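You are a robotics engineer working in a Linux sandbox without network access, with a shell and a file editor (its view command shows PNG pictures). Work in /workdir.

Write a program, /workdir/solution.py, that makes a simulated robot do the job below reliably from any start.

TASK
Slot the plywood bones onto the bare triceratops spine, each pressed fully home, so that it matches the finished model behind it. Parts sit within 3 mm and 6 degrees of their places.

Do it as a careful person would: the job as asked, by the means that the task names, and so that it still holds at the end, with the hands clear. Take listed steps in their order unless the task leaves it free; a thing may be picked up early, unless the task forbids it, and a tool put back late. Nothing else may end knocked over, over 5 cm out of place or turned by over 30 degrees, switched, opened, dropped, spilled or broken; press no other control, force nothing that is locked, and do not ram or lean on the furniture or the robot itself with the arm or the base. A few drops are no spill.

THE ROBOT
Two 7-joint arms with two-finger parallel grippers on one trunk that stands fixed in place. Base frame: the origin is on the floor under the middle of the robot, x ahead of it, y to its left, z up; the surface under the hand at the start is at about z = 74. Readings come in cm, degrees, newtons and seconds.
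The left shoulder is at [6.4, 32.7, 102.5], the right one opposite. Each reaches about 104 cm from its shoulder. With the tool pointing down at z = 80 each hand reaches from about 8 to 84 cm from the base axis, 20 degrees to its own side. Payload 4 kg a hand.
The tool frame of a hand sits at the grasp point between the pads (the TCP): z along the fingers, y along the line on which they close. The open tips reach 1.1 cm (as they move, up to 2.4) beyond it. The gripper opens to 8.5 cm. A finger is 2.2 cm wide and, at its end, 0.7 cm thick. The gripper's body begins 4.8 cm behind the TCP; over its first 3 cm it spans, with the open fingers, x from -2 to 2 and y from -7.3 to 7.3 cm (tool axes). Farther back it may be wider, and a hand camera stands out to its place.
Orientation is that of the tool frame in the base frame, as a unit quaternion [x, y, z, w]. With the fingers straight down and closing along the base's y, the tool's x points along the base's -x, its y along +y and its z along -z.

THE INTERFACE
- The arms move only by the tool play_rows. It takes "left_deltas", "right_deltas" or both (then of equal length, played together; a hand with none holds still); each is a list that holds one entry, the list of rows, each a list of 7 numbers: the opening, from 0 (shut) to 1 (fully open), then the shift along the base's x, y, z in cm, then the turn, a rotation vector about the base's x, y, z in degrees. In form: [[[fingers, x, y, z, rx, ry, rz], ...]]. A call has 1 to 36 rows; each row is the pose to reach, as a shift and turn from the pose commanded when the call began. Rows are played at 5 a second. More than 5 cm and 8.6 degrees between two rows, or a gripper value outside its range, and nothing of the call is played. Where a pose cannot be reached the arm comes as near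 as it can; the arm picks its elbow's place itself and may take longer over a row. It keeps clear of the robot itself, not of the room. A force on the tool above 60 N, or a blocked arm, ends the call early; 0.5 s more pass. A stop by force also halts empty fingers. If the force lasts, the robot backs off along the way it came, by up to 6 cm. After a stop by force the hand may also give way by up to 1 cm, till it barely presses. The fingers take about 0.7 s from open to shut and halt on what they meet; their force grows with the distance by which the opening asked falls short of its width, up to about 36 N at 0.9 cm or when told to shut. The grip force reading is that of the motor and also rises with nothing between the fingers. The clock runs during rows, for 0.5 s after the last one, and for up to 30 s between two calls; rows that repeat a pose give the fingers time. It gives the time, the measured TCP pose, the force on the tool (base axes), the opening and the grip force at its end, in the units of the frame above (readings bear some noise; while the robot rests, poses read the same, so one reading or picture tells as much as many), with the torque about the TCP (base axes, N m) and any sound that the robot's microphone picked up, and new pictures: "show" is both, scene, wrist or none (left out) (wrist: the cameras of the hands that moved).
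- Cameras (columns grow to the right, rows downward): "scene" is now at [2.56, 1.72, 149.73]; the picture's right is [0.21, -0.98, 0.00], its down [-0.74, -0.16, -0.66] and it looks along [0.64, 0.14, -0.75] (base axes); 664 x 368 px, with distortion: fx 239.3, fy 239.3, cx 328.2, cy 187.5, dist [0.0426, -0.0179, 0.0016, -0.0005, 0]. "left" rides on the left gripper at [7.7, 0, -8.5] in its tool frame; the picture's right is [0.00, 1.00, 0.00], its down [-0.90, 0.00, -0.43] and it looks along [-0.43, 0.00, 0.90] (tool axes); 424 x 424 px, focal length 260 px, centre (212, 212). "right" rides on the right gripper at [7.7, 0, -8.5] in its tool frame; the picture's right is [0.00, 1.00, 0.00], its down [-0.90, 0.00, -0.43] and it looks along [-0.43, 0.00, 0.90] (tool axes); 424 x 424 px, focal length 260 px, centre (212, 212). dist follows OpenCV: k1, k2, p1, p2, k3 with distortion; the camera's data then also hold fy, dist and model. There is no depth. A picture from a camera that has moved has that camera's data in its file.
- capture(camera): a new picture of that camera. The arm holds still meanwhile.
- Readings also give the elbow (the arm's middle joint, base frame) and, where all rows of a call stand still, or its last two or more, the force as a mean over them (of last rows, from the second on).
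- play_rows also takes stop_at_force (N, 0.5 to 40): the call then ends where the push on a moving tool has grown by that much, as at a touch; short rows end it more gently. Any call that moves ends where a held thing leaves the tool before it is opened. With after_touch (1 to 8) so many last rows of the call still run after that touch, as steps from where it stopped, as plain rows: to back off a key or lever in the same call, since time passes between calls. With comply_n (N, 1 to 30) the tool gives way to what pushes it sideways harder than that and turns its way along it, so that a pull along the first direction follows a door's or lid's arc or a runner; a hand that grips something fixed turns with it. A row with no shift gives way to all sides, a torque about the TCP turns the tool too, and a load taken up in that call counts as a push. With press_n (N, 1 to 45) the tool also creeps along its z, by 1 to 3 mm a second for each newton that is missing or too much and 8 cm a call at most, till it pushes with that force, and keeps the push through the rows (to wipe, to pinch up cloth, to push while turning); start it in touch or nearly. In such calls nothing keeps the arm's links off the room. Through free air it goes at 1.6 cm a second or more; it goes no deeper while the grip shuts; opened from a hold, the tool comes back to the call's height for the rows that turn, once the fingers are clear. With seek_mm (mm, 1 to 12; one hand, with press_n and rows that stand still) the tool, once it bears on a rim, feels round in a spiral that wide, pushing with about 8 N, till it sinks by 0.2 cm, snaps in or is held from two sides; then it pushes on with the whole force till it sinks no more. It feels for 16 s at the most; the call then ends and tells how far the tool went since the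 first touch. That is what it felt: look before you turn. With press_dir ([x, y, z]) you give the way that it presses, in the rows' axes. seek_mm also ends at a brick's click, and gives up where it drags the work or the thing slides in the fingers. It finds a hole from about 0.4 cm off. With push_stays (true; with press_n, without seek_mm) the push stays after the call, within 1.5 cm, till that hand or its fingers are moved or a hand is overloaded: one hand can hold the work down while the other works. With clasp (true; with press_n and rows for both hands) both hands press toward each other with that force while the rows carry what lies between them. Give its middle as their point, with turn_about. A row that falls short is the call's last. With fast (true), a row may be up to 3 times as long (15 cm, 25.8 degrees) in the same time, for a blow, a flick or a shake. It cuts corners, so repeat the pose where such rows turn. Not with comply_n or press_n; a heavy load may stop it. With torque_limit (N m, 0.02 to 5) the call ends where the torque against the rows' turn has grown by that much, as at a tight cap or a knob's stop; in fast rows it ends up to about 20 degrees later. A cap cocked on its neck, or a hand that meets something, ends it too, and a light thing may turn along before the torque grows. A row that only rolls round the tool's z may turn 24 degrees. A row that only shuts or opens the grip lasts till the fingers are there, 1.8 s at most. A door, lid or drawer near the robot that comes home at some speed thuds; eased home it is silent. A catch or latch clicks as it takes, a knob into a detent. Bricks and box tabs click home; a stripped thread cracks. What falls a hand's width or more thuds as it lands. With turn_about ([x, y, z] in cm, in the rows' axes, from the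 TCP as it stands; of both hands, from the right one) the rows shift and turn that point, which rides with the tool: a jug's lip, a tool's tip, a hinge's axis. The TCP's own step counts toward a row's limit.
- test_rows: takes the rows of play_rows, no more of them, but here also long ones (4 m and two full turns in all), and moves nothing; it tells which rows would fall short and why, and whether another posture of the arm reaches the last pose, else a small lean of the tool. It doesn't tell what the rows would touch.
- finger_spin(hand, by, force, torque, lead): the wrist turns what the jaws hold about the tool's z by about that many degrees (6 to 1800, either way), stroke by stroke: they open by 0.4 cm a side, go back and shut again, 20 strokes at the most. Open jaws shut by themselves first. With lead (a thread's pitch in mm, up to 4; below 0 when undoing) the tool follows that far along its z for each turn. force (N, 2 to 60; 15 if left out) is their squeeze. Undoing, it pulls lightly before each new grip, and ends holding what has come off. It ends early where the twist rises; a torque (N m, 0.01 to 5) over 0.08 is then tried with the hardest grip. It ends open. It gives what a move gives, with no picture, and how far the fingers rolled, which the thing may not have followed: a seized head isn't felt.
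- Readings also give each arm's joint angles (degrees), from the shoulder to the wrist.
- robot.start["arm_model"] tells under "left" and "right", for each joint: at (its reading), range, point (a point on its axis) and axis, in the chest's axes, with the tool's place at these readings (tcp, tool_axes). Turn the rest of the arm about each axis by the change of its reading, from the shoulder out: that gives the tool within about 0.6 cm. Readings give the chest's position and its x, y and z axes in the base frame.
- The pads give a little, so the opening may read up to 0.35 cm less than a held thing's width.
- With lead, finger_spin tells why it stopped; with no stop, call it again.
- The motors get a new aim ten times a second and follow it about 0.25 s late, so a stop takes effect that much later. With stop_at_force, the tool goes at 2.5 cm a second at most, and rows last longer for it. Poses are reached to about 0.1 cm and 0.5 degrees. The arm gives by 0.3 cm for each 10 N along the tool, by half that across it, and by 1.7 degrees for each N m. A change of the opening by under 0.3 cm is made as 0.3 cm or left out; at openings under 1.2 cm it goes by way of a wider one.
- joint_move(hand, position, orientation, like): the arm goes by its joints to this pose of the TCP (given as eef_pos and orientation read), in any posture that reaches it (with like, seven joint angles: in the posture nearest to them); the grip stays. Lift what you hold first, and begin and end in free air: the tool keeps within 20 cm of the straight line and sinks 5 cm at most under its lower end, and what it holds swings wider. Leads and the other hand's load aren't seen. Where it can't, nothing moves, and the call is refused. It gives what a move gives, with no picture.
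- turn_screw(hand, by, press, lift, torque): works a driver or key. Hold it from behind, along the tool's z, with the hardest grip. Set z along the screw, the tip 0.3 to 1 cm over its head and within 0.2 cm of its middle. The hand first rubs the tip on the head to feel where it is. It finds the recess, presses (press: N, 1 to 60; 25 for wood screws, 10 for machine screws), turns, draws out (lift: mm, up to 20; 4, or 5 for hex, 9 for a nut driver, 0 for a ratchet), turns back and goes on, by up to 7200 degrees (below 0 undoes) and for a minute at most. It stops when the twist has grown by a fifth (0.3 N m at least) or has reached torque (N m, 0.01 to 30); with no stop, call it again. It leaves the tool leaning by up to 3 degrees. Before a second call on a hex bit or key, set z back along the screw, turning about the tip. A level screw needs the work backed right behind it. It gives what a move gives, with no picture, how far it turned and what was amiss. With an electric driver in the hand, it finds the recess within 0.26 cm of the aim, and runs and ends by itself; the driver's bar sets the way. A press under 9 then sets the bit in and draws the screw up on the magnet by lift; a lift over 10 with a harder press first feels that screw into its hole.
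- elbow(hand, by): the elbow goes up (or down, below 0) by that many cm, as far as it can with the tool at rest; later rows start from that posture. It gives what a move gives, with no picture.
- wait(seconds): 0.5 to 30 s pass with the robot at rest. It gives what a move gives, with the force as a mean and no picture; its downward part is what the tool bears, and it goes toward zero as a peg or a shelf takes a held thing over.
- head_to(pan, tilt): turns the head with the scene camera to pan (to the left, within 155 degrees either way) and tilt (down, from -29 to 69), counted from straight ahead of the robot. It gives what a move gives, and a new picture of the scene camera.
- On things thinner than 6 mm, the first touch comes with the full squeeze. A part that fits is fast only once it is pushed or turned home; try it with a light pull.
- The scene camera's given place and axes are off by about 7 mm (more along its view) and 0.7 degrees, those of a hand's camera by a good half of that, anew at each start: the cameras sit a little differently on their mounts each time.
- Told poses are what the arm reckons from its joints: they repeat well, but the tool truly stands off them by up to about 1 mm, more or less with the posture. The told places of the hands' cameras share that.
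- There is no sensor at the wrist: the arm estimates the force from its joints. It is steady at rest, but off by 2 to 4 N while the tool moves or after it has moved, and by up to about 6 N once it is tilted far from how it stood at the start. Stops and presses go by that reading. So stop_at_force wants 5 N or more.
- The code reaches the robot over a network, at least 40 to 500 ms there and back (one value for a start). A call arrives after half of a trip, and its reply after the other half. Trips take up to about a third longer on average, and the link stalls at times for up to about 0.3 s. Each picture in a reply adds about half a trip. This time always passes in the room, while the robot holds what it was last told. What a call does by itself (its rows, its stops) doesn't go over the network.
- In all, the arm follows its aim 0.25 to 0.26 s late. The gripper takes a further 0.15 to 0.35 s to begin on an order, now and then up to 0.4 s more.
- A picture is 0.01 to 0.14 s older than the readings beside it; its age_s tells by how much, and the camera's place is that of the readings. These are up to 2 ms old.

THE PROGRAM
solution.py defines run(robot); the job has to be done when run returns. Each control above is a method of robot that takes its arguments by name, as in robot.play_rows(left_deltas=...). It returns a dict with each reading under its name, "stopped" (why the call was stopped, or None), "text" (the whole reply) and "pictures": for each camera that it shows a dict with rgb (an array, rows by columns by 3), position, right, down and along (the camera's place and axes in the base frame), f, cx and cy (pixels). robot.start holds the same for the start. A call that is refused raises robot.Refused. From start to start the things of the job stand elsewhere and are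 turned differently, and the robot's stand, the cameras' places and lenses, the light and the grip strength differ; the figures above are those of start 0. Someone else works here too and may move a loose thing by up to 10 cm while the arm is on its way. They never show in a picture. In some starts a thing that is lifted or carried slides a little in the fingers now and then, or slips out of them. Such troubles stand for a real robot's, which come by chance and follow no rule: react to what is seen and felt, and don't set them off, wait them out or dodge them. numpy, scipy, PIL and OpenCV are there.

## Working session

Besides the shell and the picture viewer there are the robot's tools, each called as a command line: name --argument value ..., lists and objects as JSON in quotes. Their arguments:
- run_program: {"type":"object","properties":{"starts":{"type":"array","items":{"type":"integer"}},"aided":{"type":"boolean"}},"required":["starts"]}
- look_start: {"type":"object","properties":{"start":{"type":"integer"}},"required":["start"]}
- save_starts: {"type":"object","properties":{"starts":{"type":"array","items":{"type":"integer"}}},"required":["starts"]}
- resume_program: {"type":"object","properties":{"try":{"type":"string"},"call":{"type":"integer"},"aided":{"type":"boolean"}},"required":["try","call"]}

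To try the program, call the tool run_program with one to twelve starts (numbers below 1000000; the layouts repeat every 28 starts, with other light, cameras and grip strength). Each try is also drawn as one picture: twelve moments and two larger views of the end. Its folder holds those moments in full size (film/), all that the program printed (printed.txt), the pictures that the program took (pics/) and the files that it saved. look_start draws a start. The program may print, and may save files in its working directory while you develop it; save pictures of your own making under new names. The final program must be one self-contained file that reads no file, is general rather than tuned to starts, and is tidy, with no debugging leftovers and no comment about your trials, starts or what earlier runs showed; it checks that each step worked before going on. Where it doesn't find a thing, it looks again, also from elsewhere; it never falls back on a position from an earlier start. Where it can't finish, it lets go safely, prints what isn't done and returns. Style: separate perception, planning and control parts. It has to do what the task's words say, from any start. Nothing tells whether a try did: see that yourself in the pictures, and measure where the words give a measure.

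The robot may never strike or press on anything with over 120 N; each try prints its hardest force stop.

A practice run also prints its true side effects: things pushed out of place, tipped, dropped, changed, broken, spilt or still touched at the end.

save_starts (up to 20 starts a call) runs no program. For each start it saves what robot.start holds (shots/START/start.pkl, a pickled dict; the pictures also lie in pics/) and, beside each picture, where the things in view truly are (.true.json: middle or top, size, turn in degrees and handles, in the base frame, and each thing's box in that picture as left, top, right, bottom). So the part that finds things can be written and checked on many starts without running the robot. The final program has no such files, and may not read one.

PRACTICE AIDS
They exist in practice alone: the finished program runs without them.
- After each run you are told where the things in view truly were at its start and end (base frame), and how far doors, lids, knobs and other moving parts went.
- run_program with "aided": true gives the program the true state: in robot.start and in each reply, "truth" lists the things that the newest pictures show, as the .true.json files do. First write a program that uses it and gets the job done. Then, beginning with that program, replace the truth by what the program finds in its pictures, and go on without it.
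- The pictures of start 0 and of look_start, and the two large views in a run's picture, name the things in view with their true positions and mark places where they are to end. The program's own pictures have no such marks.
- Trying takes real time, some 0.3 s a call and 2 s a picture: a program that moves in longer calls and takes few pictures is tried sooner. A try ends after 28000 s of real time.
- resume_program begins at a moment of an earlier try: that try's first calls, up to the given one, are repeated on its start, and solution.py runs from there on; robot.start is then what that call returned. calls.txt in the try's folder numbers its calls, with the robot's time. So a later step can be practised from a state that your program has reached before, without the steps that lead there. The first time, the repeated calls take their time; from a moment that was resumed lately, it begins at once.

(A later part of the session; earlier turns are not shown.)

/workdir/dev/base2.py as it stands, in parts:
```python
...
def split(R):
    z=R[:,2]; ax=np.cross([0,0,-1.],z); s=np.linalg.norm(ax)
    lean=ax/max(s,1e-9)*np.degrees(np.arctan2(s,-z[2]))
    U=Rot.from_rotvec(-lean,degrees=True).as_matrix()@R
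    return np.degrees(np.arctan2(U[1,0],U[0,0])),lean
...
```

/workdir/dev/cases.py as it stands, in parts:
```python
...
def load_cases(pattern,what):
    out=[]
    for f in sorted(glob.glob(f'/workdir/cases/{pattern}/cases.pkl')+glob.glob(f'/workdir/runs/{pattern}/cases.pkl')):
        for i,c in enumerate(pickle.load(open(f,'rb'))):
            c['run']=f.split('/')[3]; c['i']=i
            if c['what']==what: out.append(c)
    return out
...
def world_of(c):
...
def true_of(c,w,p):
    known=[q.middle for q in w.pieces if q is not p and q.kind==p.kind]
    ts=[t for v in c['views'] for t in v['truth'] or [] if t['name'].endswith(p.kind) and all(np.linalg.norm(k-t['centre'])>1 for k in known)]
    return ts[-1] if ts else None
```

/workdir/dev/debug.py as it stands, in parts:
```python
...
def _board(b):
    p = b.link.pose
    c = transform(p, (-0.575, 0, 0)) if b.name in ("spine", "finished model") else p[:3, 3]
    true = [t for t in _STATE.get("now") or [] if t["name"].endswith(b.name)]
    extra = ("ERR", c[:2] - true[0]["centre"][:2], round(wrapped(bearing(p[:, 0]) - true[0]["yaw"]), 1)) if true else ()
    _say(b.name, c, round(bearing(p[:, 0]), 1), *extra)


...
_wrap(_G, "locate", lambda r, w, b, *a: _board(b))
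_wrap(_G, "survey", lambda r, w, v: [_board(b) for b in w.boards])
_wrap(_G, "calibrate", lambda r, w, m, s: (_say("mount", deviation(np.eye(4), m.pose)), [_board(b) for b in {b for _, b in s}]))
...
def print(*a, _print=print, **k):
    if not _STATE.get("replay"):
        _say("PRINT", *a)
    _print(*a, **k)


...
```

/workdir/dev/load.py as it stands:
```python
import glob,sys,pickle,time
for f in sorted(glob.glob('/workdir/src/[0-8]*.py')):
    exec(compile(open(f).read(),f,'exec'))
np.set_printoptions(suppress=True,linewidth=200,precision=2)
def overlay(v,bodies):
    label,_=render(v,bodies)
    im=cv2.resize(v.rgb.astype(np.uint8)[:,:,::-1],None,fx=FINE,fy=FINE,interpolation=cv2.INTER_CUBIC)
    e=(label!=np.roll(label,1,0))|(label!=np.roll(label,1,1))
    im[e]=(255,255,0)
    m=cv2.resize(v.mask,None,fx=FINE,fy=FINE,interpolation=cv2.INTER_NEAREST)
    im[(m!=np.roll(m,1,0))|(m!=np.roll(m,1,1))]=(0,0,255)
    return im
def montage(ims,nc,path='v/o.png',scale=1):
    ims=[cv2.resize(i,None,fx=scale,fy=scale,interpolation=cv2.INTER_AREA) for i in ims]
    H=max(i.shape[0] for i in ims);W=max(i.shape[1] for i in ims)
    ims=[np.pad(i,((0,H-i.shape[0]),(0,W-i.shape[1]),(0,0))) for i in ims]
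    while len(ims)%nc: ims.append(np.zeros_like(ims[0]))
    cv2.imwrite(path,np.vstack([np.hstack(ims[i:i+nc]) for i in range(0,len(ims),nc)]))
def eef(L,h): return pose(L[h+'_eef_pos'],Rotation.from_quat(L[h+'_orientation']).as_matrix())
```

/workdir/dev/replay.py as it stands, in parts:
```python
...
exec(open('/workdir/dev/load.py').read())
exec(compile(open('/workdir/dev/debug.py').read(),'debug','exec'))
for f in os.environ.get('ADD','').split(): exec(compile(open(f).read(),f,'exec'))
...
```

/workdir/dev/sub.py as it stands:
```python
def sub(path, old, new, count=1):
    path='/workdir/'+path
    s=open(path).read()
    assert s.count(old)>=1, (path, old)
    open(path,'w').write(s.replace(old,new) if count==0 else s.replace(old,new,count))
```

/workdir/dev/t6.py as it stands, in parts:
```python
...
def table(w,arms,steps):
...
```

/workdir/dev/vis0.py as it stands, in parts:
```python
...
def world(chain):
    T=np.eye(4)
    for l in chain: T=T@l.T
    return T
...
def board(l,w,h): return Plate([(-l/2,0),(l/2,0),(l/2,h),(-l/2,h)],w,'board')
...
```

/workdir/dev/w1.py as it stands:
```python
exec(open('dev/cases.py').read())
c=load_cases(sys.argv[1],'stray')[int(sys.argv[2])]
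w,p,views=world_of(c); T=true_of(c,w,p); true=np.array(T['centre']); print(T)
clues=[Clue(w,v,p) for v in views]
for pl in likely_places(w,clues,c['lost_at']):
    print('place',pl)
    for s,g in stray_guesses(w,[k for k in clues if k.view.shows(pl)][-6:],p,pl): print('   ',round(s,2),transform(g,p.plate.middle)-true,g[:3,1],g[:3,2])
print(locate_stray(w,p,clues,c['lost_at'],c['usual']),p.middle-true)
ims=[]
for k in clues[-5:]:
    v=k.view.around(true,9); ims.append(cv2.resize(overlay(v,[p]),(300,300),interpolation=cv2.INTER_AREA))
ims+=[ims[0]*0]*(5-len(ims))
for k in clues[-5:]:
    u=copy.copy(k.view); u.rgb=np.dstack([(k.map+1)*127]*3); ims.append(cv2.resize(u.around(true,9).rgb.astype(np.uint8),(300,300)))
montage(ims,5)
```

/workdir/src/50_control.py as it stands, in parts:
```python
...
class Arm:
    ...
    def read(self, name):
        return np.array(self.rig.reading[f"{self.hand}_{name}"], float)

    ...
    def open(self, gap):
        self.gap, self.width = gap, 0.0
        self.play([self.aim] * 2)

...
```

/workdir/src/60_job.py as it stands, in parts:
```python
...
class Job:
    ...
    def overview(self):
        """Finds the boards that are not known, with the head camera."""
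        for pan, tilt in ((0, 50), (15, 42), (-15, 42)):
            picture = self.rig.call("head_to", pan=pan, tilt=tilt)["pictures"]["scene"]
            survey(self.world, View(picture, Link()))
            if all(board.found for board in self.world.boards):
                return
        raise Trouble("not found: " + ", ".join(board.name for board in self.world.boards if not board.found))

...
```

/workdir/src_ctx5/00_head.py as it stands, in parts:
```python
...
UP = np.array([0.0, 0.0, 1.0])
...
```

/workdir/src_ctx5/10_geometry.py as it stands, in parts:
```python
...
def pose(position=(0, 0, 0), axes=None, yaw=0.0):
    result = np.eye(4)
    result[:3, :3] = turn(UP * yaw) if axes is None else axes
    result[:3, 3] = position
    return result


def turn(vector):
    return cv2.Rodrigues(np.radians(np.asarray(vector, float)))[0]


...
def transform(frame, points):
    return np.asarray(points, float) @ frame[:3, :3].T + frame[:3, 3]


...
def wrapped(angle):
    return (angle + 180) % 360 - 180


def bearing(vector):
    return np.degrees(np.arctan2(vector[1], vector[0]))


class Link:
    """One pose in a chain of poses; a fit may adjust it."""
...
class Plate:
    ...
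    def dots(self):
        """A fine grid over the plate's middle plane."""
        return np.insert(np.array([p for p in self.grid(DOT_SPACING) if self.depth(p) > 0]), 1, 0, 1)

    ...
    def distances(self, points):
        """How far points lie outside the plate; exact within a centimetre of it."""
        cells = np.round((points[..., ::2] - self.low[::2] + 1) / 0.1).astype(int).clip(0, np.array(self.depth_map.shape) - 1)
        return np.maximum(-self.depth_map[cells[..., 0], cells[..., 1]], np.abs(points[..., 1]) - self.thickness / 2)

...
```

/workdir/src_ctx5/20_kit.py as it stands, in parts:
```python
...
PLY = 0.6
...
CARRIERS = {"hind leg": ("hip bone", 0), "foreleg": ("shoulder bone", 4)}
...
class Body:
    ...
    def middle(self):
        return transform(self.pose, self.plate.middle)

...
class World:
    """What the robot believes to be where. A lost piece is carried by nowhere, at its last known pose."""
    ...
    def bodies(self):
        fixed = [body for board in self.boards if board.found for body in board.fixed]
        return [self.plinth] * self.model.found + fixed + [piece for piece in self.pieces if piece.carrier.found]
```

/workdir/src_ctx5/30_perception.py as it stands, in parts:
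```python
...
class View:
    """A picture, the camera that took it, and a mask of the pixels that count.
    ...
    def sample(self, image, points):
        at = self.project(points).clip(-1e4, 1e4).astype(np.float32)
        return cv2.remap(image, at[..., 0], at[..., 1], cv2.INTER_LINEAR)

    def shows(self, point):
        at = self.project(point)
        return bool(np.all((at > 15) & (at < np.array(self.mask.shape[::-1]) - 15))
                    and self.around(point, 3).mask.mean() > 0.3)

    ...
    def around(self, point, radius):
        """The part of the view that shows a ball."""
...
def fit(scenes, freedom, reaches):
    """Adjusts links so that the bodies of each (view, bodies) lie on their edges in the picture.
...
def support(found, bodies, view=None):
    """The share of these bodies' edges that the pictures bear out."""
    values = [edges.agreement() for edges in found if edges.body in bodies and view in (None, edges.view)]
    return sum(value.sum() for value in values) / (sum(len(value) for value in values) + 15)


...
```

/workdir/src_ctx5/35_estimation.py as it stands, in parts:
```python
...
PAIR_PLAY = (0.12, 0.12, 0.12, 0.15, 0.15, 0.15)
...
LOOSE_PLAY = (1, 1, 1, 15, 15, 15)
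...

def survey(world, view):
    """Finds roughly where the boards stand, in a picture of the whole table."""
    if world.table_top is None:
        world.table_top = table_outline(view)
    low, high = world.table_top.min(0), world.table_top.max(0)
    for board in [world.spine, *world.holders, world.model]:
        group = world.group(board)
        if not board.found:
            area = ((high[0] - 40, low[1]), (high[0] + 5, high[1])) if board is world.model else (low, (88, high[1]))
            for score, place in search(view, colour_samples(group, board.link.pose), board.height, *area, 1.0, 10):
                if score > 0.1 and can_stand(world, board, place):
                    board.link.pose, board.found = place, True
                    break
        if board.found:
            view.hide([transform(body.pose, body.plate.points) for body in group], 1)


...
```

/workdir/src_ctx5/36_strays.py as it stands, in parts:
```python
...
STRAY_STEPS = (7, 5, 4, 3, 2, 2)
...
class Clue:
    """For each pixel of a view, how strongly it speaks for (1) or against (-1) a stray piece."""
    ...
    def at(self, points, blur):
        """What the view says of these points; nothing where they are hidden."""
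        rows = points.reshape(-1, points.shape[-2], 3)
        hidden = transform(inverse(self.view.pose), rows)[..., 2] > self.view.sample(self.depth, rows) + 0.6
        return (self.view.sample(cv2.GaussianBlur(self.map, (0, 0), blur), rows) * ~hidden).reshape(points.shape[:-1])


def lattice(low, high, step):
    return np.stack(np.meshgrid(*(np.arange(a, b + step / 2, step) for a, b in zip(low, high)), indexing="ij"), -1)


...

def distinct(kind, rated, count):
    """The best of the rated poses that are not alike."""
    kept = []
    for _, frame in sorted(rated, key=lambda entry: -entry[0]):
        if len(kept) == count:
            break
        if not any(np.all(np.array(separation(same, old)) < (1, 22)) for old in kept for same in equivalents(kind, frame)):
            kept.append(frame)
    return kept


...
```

View /workdir/v/o.png

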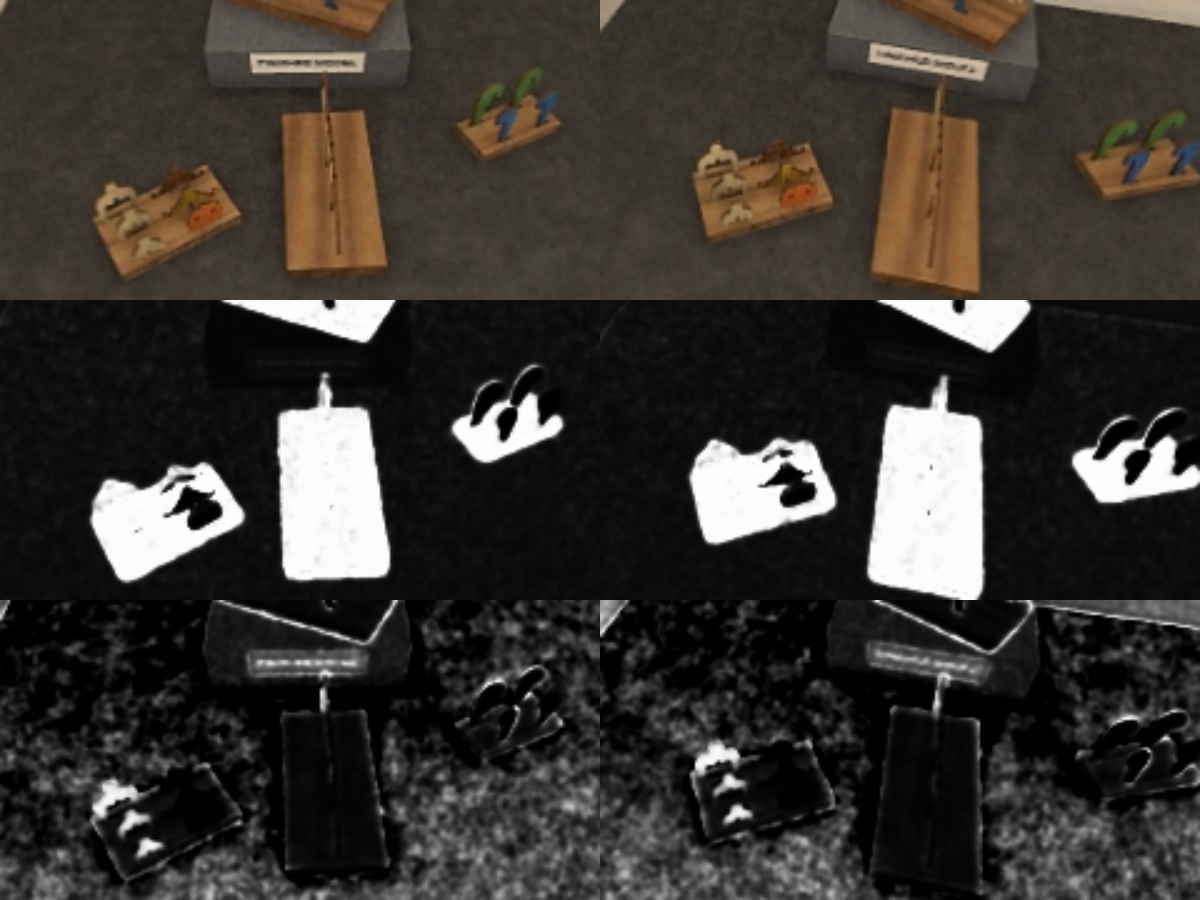

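```bash
cd /workdir && export OMP_NUM_THREADS=1 OPENBLAS_NUM_THREADS=1 && python3 - <<'E'
exec(open('dev/sub.py').read())
sub('src/35_estimation.py','''def survey(world, view):
    """Finds roughly where the boards stand, in a picture of the whole table."""''','''def survey(world, view, least):
    """Finds roughly where the boards stand, in a picture of the whole table. least is the lowest score that counts."""''')
sub('src/35_estimation.py','''            area = ((high[0] - 40, low[1]), (high[0] + 5, high[1])) if board is world.model else (low, (88, high[1]))
''','''            area = ((high[0] - 40, low[1] + 9), high + (5, -9)) if board is world.model else (low + 7, (88, high[1] - 9))
''')
sub('src/35_estimation.py','''*area, 1.0, 10):
                if score > 0.1 and''','''*area, 1.0, 25):
                if score > least and''')
sub('src/60_job.py','''        for pan, tilt in ((0, 50), (15, 42), (-15, 42)):''','''        for pan, tilt, least in ((0, 50, 0.1), (15, 42, 0.1), (-15, 42, 0.1), (0, 46, -0.2)):''')
sub('src/60_job.py','''View(picture, Link()))''','''View(picture, Link()), least)''')
sub('dev/debug.py','''lambda r, w, v: [_board(b) for b in w.boards]''','''lambda r, w, *v: [_board(b) for b in w.boards]''')
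E
cat > dev/s2.py <<'E'
exec(open('dev/load.py').read())
from multiprocessing import Pool
def one(f):
    st,log=pickle.load(open(f,'rb'))
    rs=[r for n,k,r in log if n=='head_to']
    if not rs or not rs[0].get('truth'): return ''
    r=rs[0]; w=World(); got=[]
    global search; real=search
    def spy(*a):
        res=real(*a); got.append(res); return res
    search=spy; survey(w,View(r['pictures']['scene'],Link()),0.1); search=real
    out=f.split('/')[1]
    for b,res in zip([w.spine,*w.holders,w.model],got):
        t=[t for t in r['truth'] if t['name'].endswith(b.name)]
        if not t: out+=' | --'; continue
        c=np.array(t[0]['centre'][:2]); good=[s for s,p in res if np.linalg.norm(p[:2,3]-c)<5]; bad=[s for s,p in res if np.linalg.norm(p[:2,3]-c)>9]
        out+=f" | {max(good,default=-1):.2f}/{max(bad,default=-1):5.2f} {np.linalg.norm(b.link.pose[:2,3]-c):3.1f} {wrapped(bearing(b.link.pose[:,0])-t[0]['yaw']):4.0f}"
    return out
with Pool(2) as P:
    for o in P.imap(one,sorted(glob.glob(sys.argv[1]+'/log.pkl'))):
        if o: print(o,flush=True)
E
python3 dev/s2.py 'runs/01*'
```

```text
010_start0 | 0.27/ 0.18 0.4  179 | -- | -- | --
010_start1 | 0.29/ 0.19 1.2    3 | -- | -- | --
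010_start10 | 0.55/ 0.24 1.3    0 | -- | 0.16/ 0.22 0.9   -8 | --
010_start13 | 0.55/ 0.17 1.8   -2 | -- | 0.36/ 0.19 0.9    1 | --
010_start16 | 0.36/ 0.15 1.5   -1 | -- | 0.30/ 0.26 1.3   -3 | --
010_start20 | 0.65/ 0.26 1.9    2 | 0.52/ 0.20 1.6    1 | -- | --
010_start22 | 0.57/ 0.18 1.6   -2 | 0.56/ 0.22 1.1    5 | -- | --
010_start23 | 0.60/ 0.17 1.1   -2 | -- | -- | --
010_start27 | 0.45/ 0.19 0.8    0 | -- | -- | --
010_start3 | 0.60/ 0.18 0.9   -1 | -- | 0.37/ 0.19 1.8    1 | --
010_start6 | 0.65/ 0.19 0.3    0 | 0.44/ 0.24 0.5   -2 | -- | --
010_start9 | 0.67/ 0.21 1.1   -1 | 0.57/ 0.20 0.9    4 | -- | --
011_start30 | 0.30/ 0.16 1.0 -177 | -- | -- | --
011_start33 | 0.47/ 0.24 1.7    3 | 0.51/ 0.23 1.6   -1 | 0.38/ 0.21 1.2    5 | --
011_start36 | 0.39/ 0.18 2.7   -1 | -- | -- | --
011_start38 | 0.60/ 0.21 1.6    1 | -- | 0.24/ 0.23 2.2    2 | --
011_start41 | 0.60/ 0.16 1.7    3 | -- | 0.34/ 0.19 0.9    1 | --
011_start44 | 0.39/ 0.18 1.3   -1 | -- | 0.21/ 0.26 0.6   -3 | --
012_start57 | 0.23/ 0.16 0.8   -2 | -- | -- | --
012_start59 | 0.60/ 0.15 1.3   -1 | -- | 0.40/ 0.19 2.7    1 | --
012_start60 | 0.46/ 0.17 1.4    3 | -- | 0.32/ 0.25 3.1   -3 | --
012_start62 | 0.60/ 0.17 1.1    0 | 0.52/ 0.24 0.5   -2 | -- | --
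012_start63 | 0.48/ 0.16 0.9    1 | -- | -- | --
012_start65 | 0.66/ 0.16 1.6   -1 | 0.55/ 0.18 0.9   -1 | -- | --
012_start67 | 0.53/ 0.21 1.7   -1 | 0.46/ 0.21 0.5    1 | -- | --
012_start68 | 0.58/ 0.15 0.3    0 | 0.55/ 0.22 0.4    3 | -- | --
012_start70 | 0.60/ 0.16 1.0    1 | -- | 0.38/ 0.19 0.6    7 | --
012_start71 | 0.54/ 0.20 1.6    1 | -- | -- | --
012_start73 | 0.47/ 0.19 2.3    1 | 0.55/ 0.22 2.3    5 | 0.44/ 0.25 0.5    0 | --
012_start74 | 0.55/ 0.22 0.3   -0 | -- | 0.39/ 0.23 1.0   -3 | --
```

```bash
cd /workdir && export OMP_NUM_THREADS=1 OPENBLAS_NUM_THREADS=1 && grep -n "stray \|PRINT" runs/012_start57/trace.txt | tail -n +3 | cut -c1-130 | head -24; python3 - <<'E'
exec(open('dev/cases.py').read())
cs=load_cases('012_start57','stray'); print([(i,c['pieces'][c['index']][0],len(c['views']),round(c['rating'],2)) for i,c in enumerate(cs)][:14])
E
```

```text
192:PRINT hip bone: the piece slipped out of the left hand
224:      > locate_stray  hip bone   
225:        stray 0.70 [60.52 21.95 75.55] normal [0.39 0.25 0.89] ERR [-0.08  0.15  0.05] tilt 117/117
511:PRINT hind leg: the piece slipped out of the right hand
554:      > locate_stray  hind leg   
555:        stray 0.85 [ 67.22 -21.04  74.37] normal [ 0.02 -0.01 -1.  ] ERR [ 0.12 -0.14  0.07] tilt 90/90
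577:PRINT hind leg: it lay where it could not be gripped
617:      > locate_stray  hind leg   
618:        stray 0.83 [ 70.02 -21.07  74.38] normal [ 0.01 -0.01 -1.  ] ERR [ 0.02 -0.07  0.08] tilt 90/90
720:PRINT foreleg: the piece slipped out of the right hand
752:      > locate_stray  foreleg   
753:        stray 0.86 [ 59.94 -36.52  74.33] normal [ 0.01 -0.02 -1.  ] ERR [-0.06 -0.12  0.03] tilt 90/90
871:PRINT foreleg: the fingers did not find it in its holder
902:      > locate_stray  foreleg   
903:        stray 0.65 [ 65.72 -28.85  76.29] normal [ 0.87  0.5  -0.01] ERR [ 0.12 -0.05 -0.01] tilt 90/89
924:PRINT foreleg: it lay where it could not be gripped
956:      > locate_stray  foreleg   
957:        stray 0.82 [ 66.38 -26.3   75.77] normal [ 0.17 -0.25 -0.95] ERR [ 0.08 -0.1   0.07] tilt 107/108
1282:PRINT frill: the piece slipped out of the right hand
1324:      > locate_stray  frill   
1325:        stray 0.19 [51.28 15.34 77.64] normal [0.84 0.54 0.  ] ERR [-2.32 -1.46  1.54] tilt 0/90
1344:      > locate_stray  frill   
1345:        stray 0.18 [51.1  15.31 77.91] normal [ 0.84  0.54 -0.  ] ERR [-2.5  -1.49  1.81] tilt 2/90
1379:      > locate_stray  frill   
[(0, 'hip bone', 3, np.float64(0.7)), (1, 'hind leg', 3, np.float64(0.85)), (2, 'hind leg', 3, np.float64(0.83)), (3, 'foreleg', 3, np.float64(0.86)), (4, 'foreleg', 3, np.float64(0.65)), (5, 'foreleg', 3, np.float64(0.82)), (6, 'frill', 3, np.float64(0.19)), (7, 'frill', 5, np.float64(0.18)), (8, 'frill', 8, np.float64(0.2)), (9, 'frill', 10, np.float64(0.16)), (10, 'frill', 3, np.float64(0.21)), (11, 'frill', 5, np.float64(0.15)), (12, 'frill', 3, np.float64(0.21)), (13, 'frill', 5, np.float64(0.15))]
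```

```bash
cd /workdir && export OMP_NUM_THREADS=1 OPENBLAS_NUM_THREADS=1 && python3 dev/w1.py 012_start57 7 | cut -c1-150 | head -14; sed -n 1282,1420p runs/012_start57/trace.txt | grep -v "fit \|ERR\|= True\|> locate \|#" | cut -c1-110 | head -30
```

```text
{'name': 'orange frill', 'centre': [53.6, 16.8, 76.1], 'size': [0.6, 6.0, 6.1], 'yaw': -127.0, 'tilt': 90, 'foot_top_z': [75.8, 76.4]}
0.17996462122733878 [-2.5  -1.49  1.81]
PRINT frill: the piece slipped out of the right hand
> recover 
  > get_clear  left
  > get_clear  right
> advance  frill
  > search  frill
    > observe  frill   
    > examine  frill   
      > observe  frill   
      > observe  frill   
      > locate_stray  frill   
      > observe  frill   
      > observe  frill   
      > locate_stray  frill   
      =  cpu 7.6
    > observe  frill   
    > examine  frill   
      > observe  frill   
      > observe  frill   
      > locate_stray  frill   
        = 0.1967068726149203 cpu 6.0
      > observe  frill   
      > observe  frill   
      > locate_stray  frill   
        = 0.1585680183184324 cpu 6.0
      =  cpu 18.7
    > observe  frill   
    > observe  frill   
```

View /workdir/v/o.png

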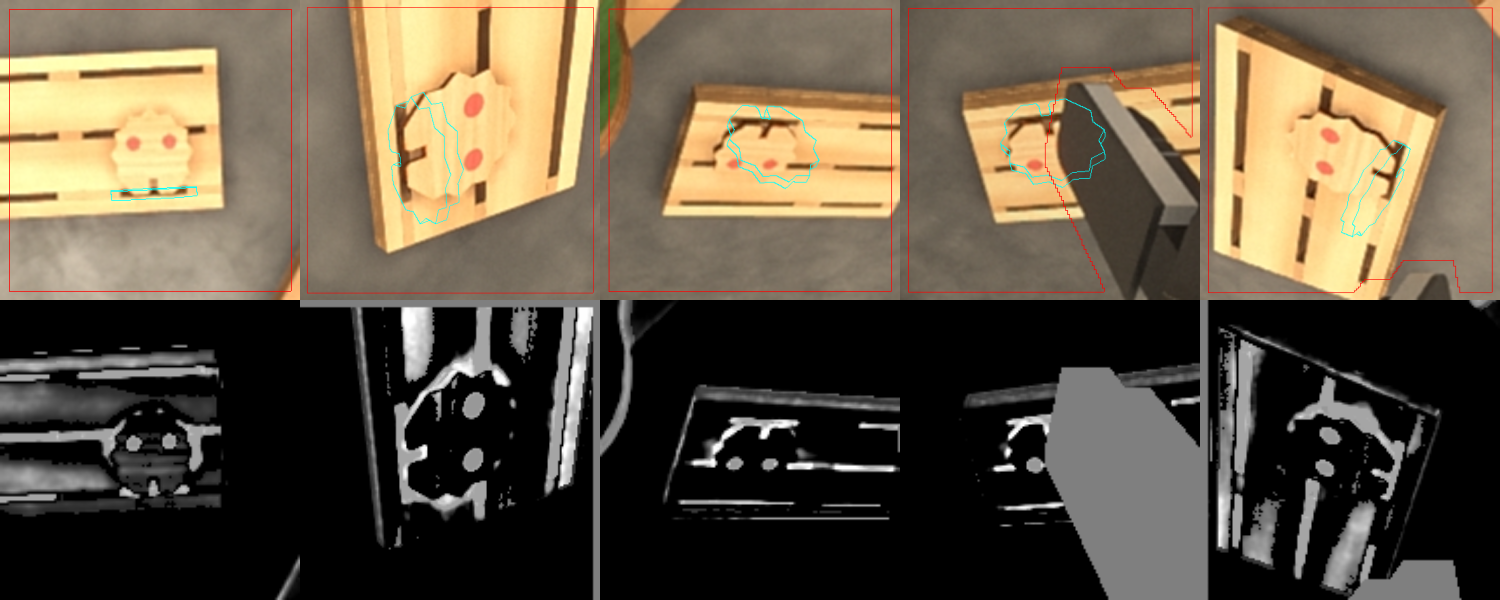

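```bash
cd /workdir && export OMP_NUM_THREADS=1 OPENBLAS_NUM_THREADS=1 && python3 - <<'E'
exec(open('dev/sub.py').read())
sub('src/36_strays.py','''def distinct(kind, rated, count):''','''def outline_guesses(board, views, piece):
    """The poses, flat on a board, in which a piece's outline best follows edges in the views, whatever its colour."""
    step, top, plate = 0.15, board.fixed[0], piece.plate
    points = transform(top.pose, lattice(top.plate.high * (-1, -1, 1) - (4, 4, -PLY), top.plate.high + (4, 4, PLY), step)[:, :, 0])
    tensor = 0
    for view in views:
        image = view.sample(np.log(cv2.GaussianBlur(view.rgb, (0, 0), 0.7) + 3), points)
        gx, gy = (cv2.Sobel(image, cv2.CV_32F, *order) for order in ((0, 1), (1, 0)))
        xx, xy, yy = (gx * gx).sum(2), (gx * gy).sum(2), (gy * gy).sum(2)
        tensor += np.array([xx - yy, 2 * xy]) * view.sample(view.mask, points) / (xx + yy + 0.1)
    sides = np.roll(plate.border, -1, 0) - plate.border
    rated = []
    for flip, yaw in itertools.product((90, -90)[:1 + (piece.kind in CARRIERS)], range(0, 360, 4)):
        axes = turn(UP * yaw) @ turn((flip, 0, 0))
        flat, reach = axes[:2, ::2], int(np.linalg.norm(plate.high - plate.middle) / step) + 2
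        cells = np.round((plate.border + sides / 2 - plate.middle[::2]) @ flat.T / step).astype(int) + reach
        doubled = -((sides @ flat.T) @ (1, 1j)) ** 2 / np.linalg.norm(sides, axis=1)
        kernels = np.zeros((2, 2 * reach + 1, 2 * reach + 1), np.float32)
        kernels[:, cells[:, 0], cells[:, 1]] = doubled.real, doubled.imag
        score = sum(cv2.filter2D(layer, -1, kernel, borderType=cv2.BORDER_CONSTANT) for layer, kernel in zip(tensor, kernels))
        best = np.unravel_index(score.argmax(), score.shape)
        rated.append((score[best], pose(points[best] - UP * PLY / 2, top.pose[:3, :3] @ axes) @ pose(-plate.middle)))
    return distinct(piece.kind, rated, 3)


def distinct(kind, rated, count):''')
E
cat > dev/w9.py <<'E'
exec(open('dev/cases.py').read())
def test(name,w,p,views,true):
    clues=[Clue(w,v,p) for v in views]
    b=min(w.holders+[w.spine],key=lambda b:b.fixed[0].distances(true[None])[0]); vs=[v for v in views if v.shows(b.link.pose[:3,3])][-6:]
    t=time.time(); out=[]; G=outline_guesses(b,vs,p); t=time.time()-t
    for g in G:
        p.link.pose=g; d=np.linalg.norm(p.middle-true)
        seen=[(v.around(p.middle,8),w.bodies()+[p]) for v in vs]
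        f=fit(seen,{p.link:LOOSE_PLAY,**{v.slack:PAIR_PLAY for v,_ in seen}},STRAY_STEPS)
        face=transform(p.pose,p.plate.dots[::7])
        out.append(f"{d:.1f}>{np.linalg.norm(p.middle-true):.1f} r{support(f,[p]):.2f} c{np.mean([c.at(face,1.0) for c in clues]):.1f}")
        for v in vs: v.slack.pose=np.eye(4)
    print(name,p.kind,b.name,len(vs),f'{t:.1f}s',' | '.join(out),flush=True)
seen=set()
for c in load_cases('01[12]*','stray'):
    w,p,views=world_of(c); T=true_of(c,w,p)
    if T and T.get('tilt')==90 and 75.9<T['centre'][2]<77.1 and abs(T['foot_top_z'][1]-T['foot_top_z'][0])<0.8 and (c['run'],p.kind,len(views)) not in seen:
        seen.add((c['run'],p.kind,len(views))); test(c['run'],w,p,views,np.array(T['centre']))
E
python3 dev/w9.py
```

```text
011_start30 shoulder bone bone holder 3 0.3s 0.1>0.1 r0.73 c0.9 | 3.7>3.8 r0.17 c-0.3 | 3.1>2.8 r0.25 c0.4
011_start30 shoulder bone bone holder 5 0.3s 0.1>0.1 r0.73 c0.9 | 3.0>2.9 r0.21 c0.4 | 3.8>3.9 r0.18 c-0.4
011_start30 shoulder bone bone holder 6 0.4s 0.2>0.1 r0.74 c0.9 | 3.2>3.0 r0.23 c0.3 | 3.9>3.8 r0.20 c-0.4
012_start57 frill bone holder 2 0.3s 0.1>0.1 r0.42 c-0.7 | 0.4>0.3 r0.31 c-0.7 | 0.1>0.1 r0.19 c-0.7
012_start57 frill bone holder 3 0.3s 0.1>0.1 r0.50 c-0.6 | 0.4>0.5 r0.35 c-0.6 | 0.1>0.1 r0.34 c-0.6
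012_start57 frill bone holder 6 0.3s 0.2>0.1 r0.51 c-0.7 | 0.5>0.3 r0.32 c-0.7 | 0.1>0.2 r0.16 c-0.6
012_start57 frill bone holder 6 0.3s 0.2>0.1 r0.56 c-0.7 | 0.4>0.4 r0.36 c-0.7 | 0.1>0.1 r0.28 c-0.7
012_start59 foreleg leg holder 3 0.5s 0.1>0.2 r0.83 c0.9 | 0.3>0.2 r0.84 c0.9 | 0.6>0.2 r0.83 c0.9
012_start62 hind leg leg holder 3 0.5s 0.1>0.2 r0.75 c1.0 | 0.3>0.2 r0.74 c1.0 | 0.5>0.2 r0.74 c1.0
012_start63 shoulder bone bone holder 3 0.3s 0.1>0.1 r0.73 c0.9 | 4.2>4.1 r0.21 c-0.0 | 4.3>4.3 r0.20 c-0.4
012_start67 short rib bone holder 3 0.3s 0.2>0.1 r0.84 c0.7 | 0.3>0.1 r0.78 c0.7 | 0.6>0.1 r0.83 c0.7
012_start68 shoulder bone bone holder 3 0.3s 0.1>0.2 r0.74 c0.9 | 4.4>4.4 r0.20 c0.1 | 3.1>3.1 r0.18 c-0.5
```

```bash
cd /workdir && ls && wc -l src/*.py && ls runs 2>/dev/null | tail -30
```

```text
cases
dev
pics
runs
shots
solution.py
src
src_ctx4
src_ctx5
start0
v
    26 src/00_head.py
   140 src/10_geometry.py
   204 src/20_kit.py
    67 src/25_hand.py
   325 src/30_perception.py
   145 src/35_estimation.py
   209 src/36_strays.py
   417 src/40_planning.py
   352 src/45_regrasping.py
   152 src/50_control.py
   545 src/60_job.py
  2582 total
010_start0
010_start1
010_start10
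010_start13
010_start16
010_start20
010_start22
010_start23
010_start27
010_start3
010_start6
010_start9
011_start30
011_start33
011_start36
011_start38
011_start41
011_start44
012_start57
012_start59
012_start60
012_start62
012_start63
012_start65
012_start67
012_start68
012_start70
012_start71
012_start73
012_start74
```

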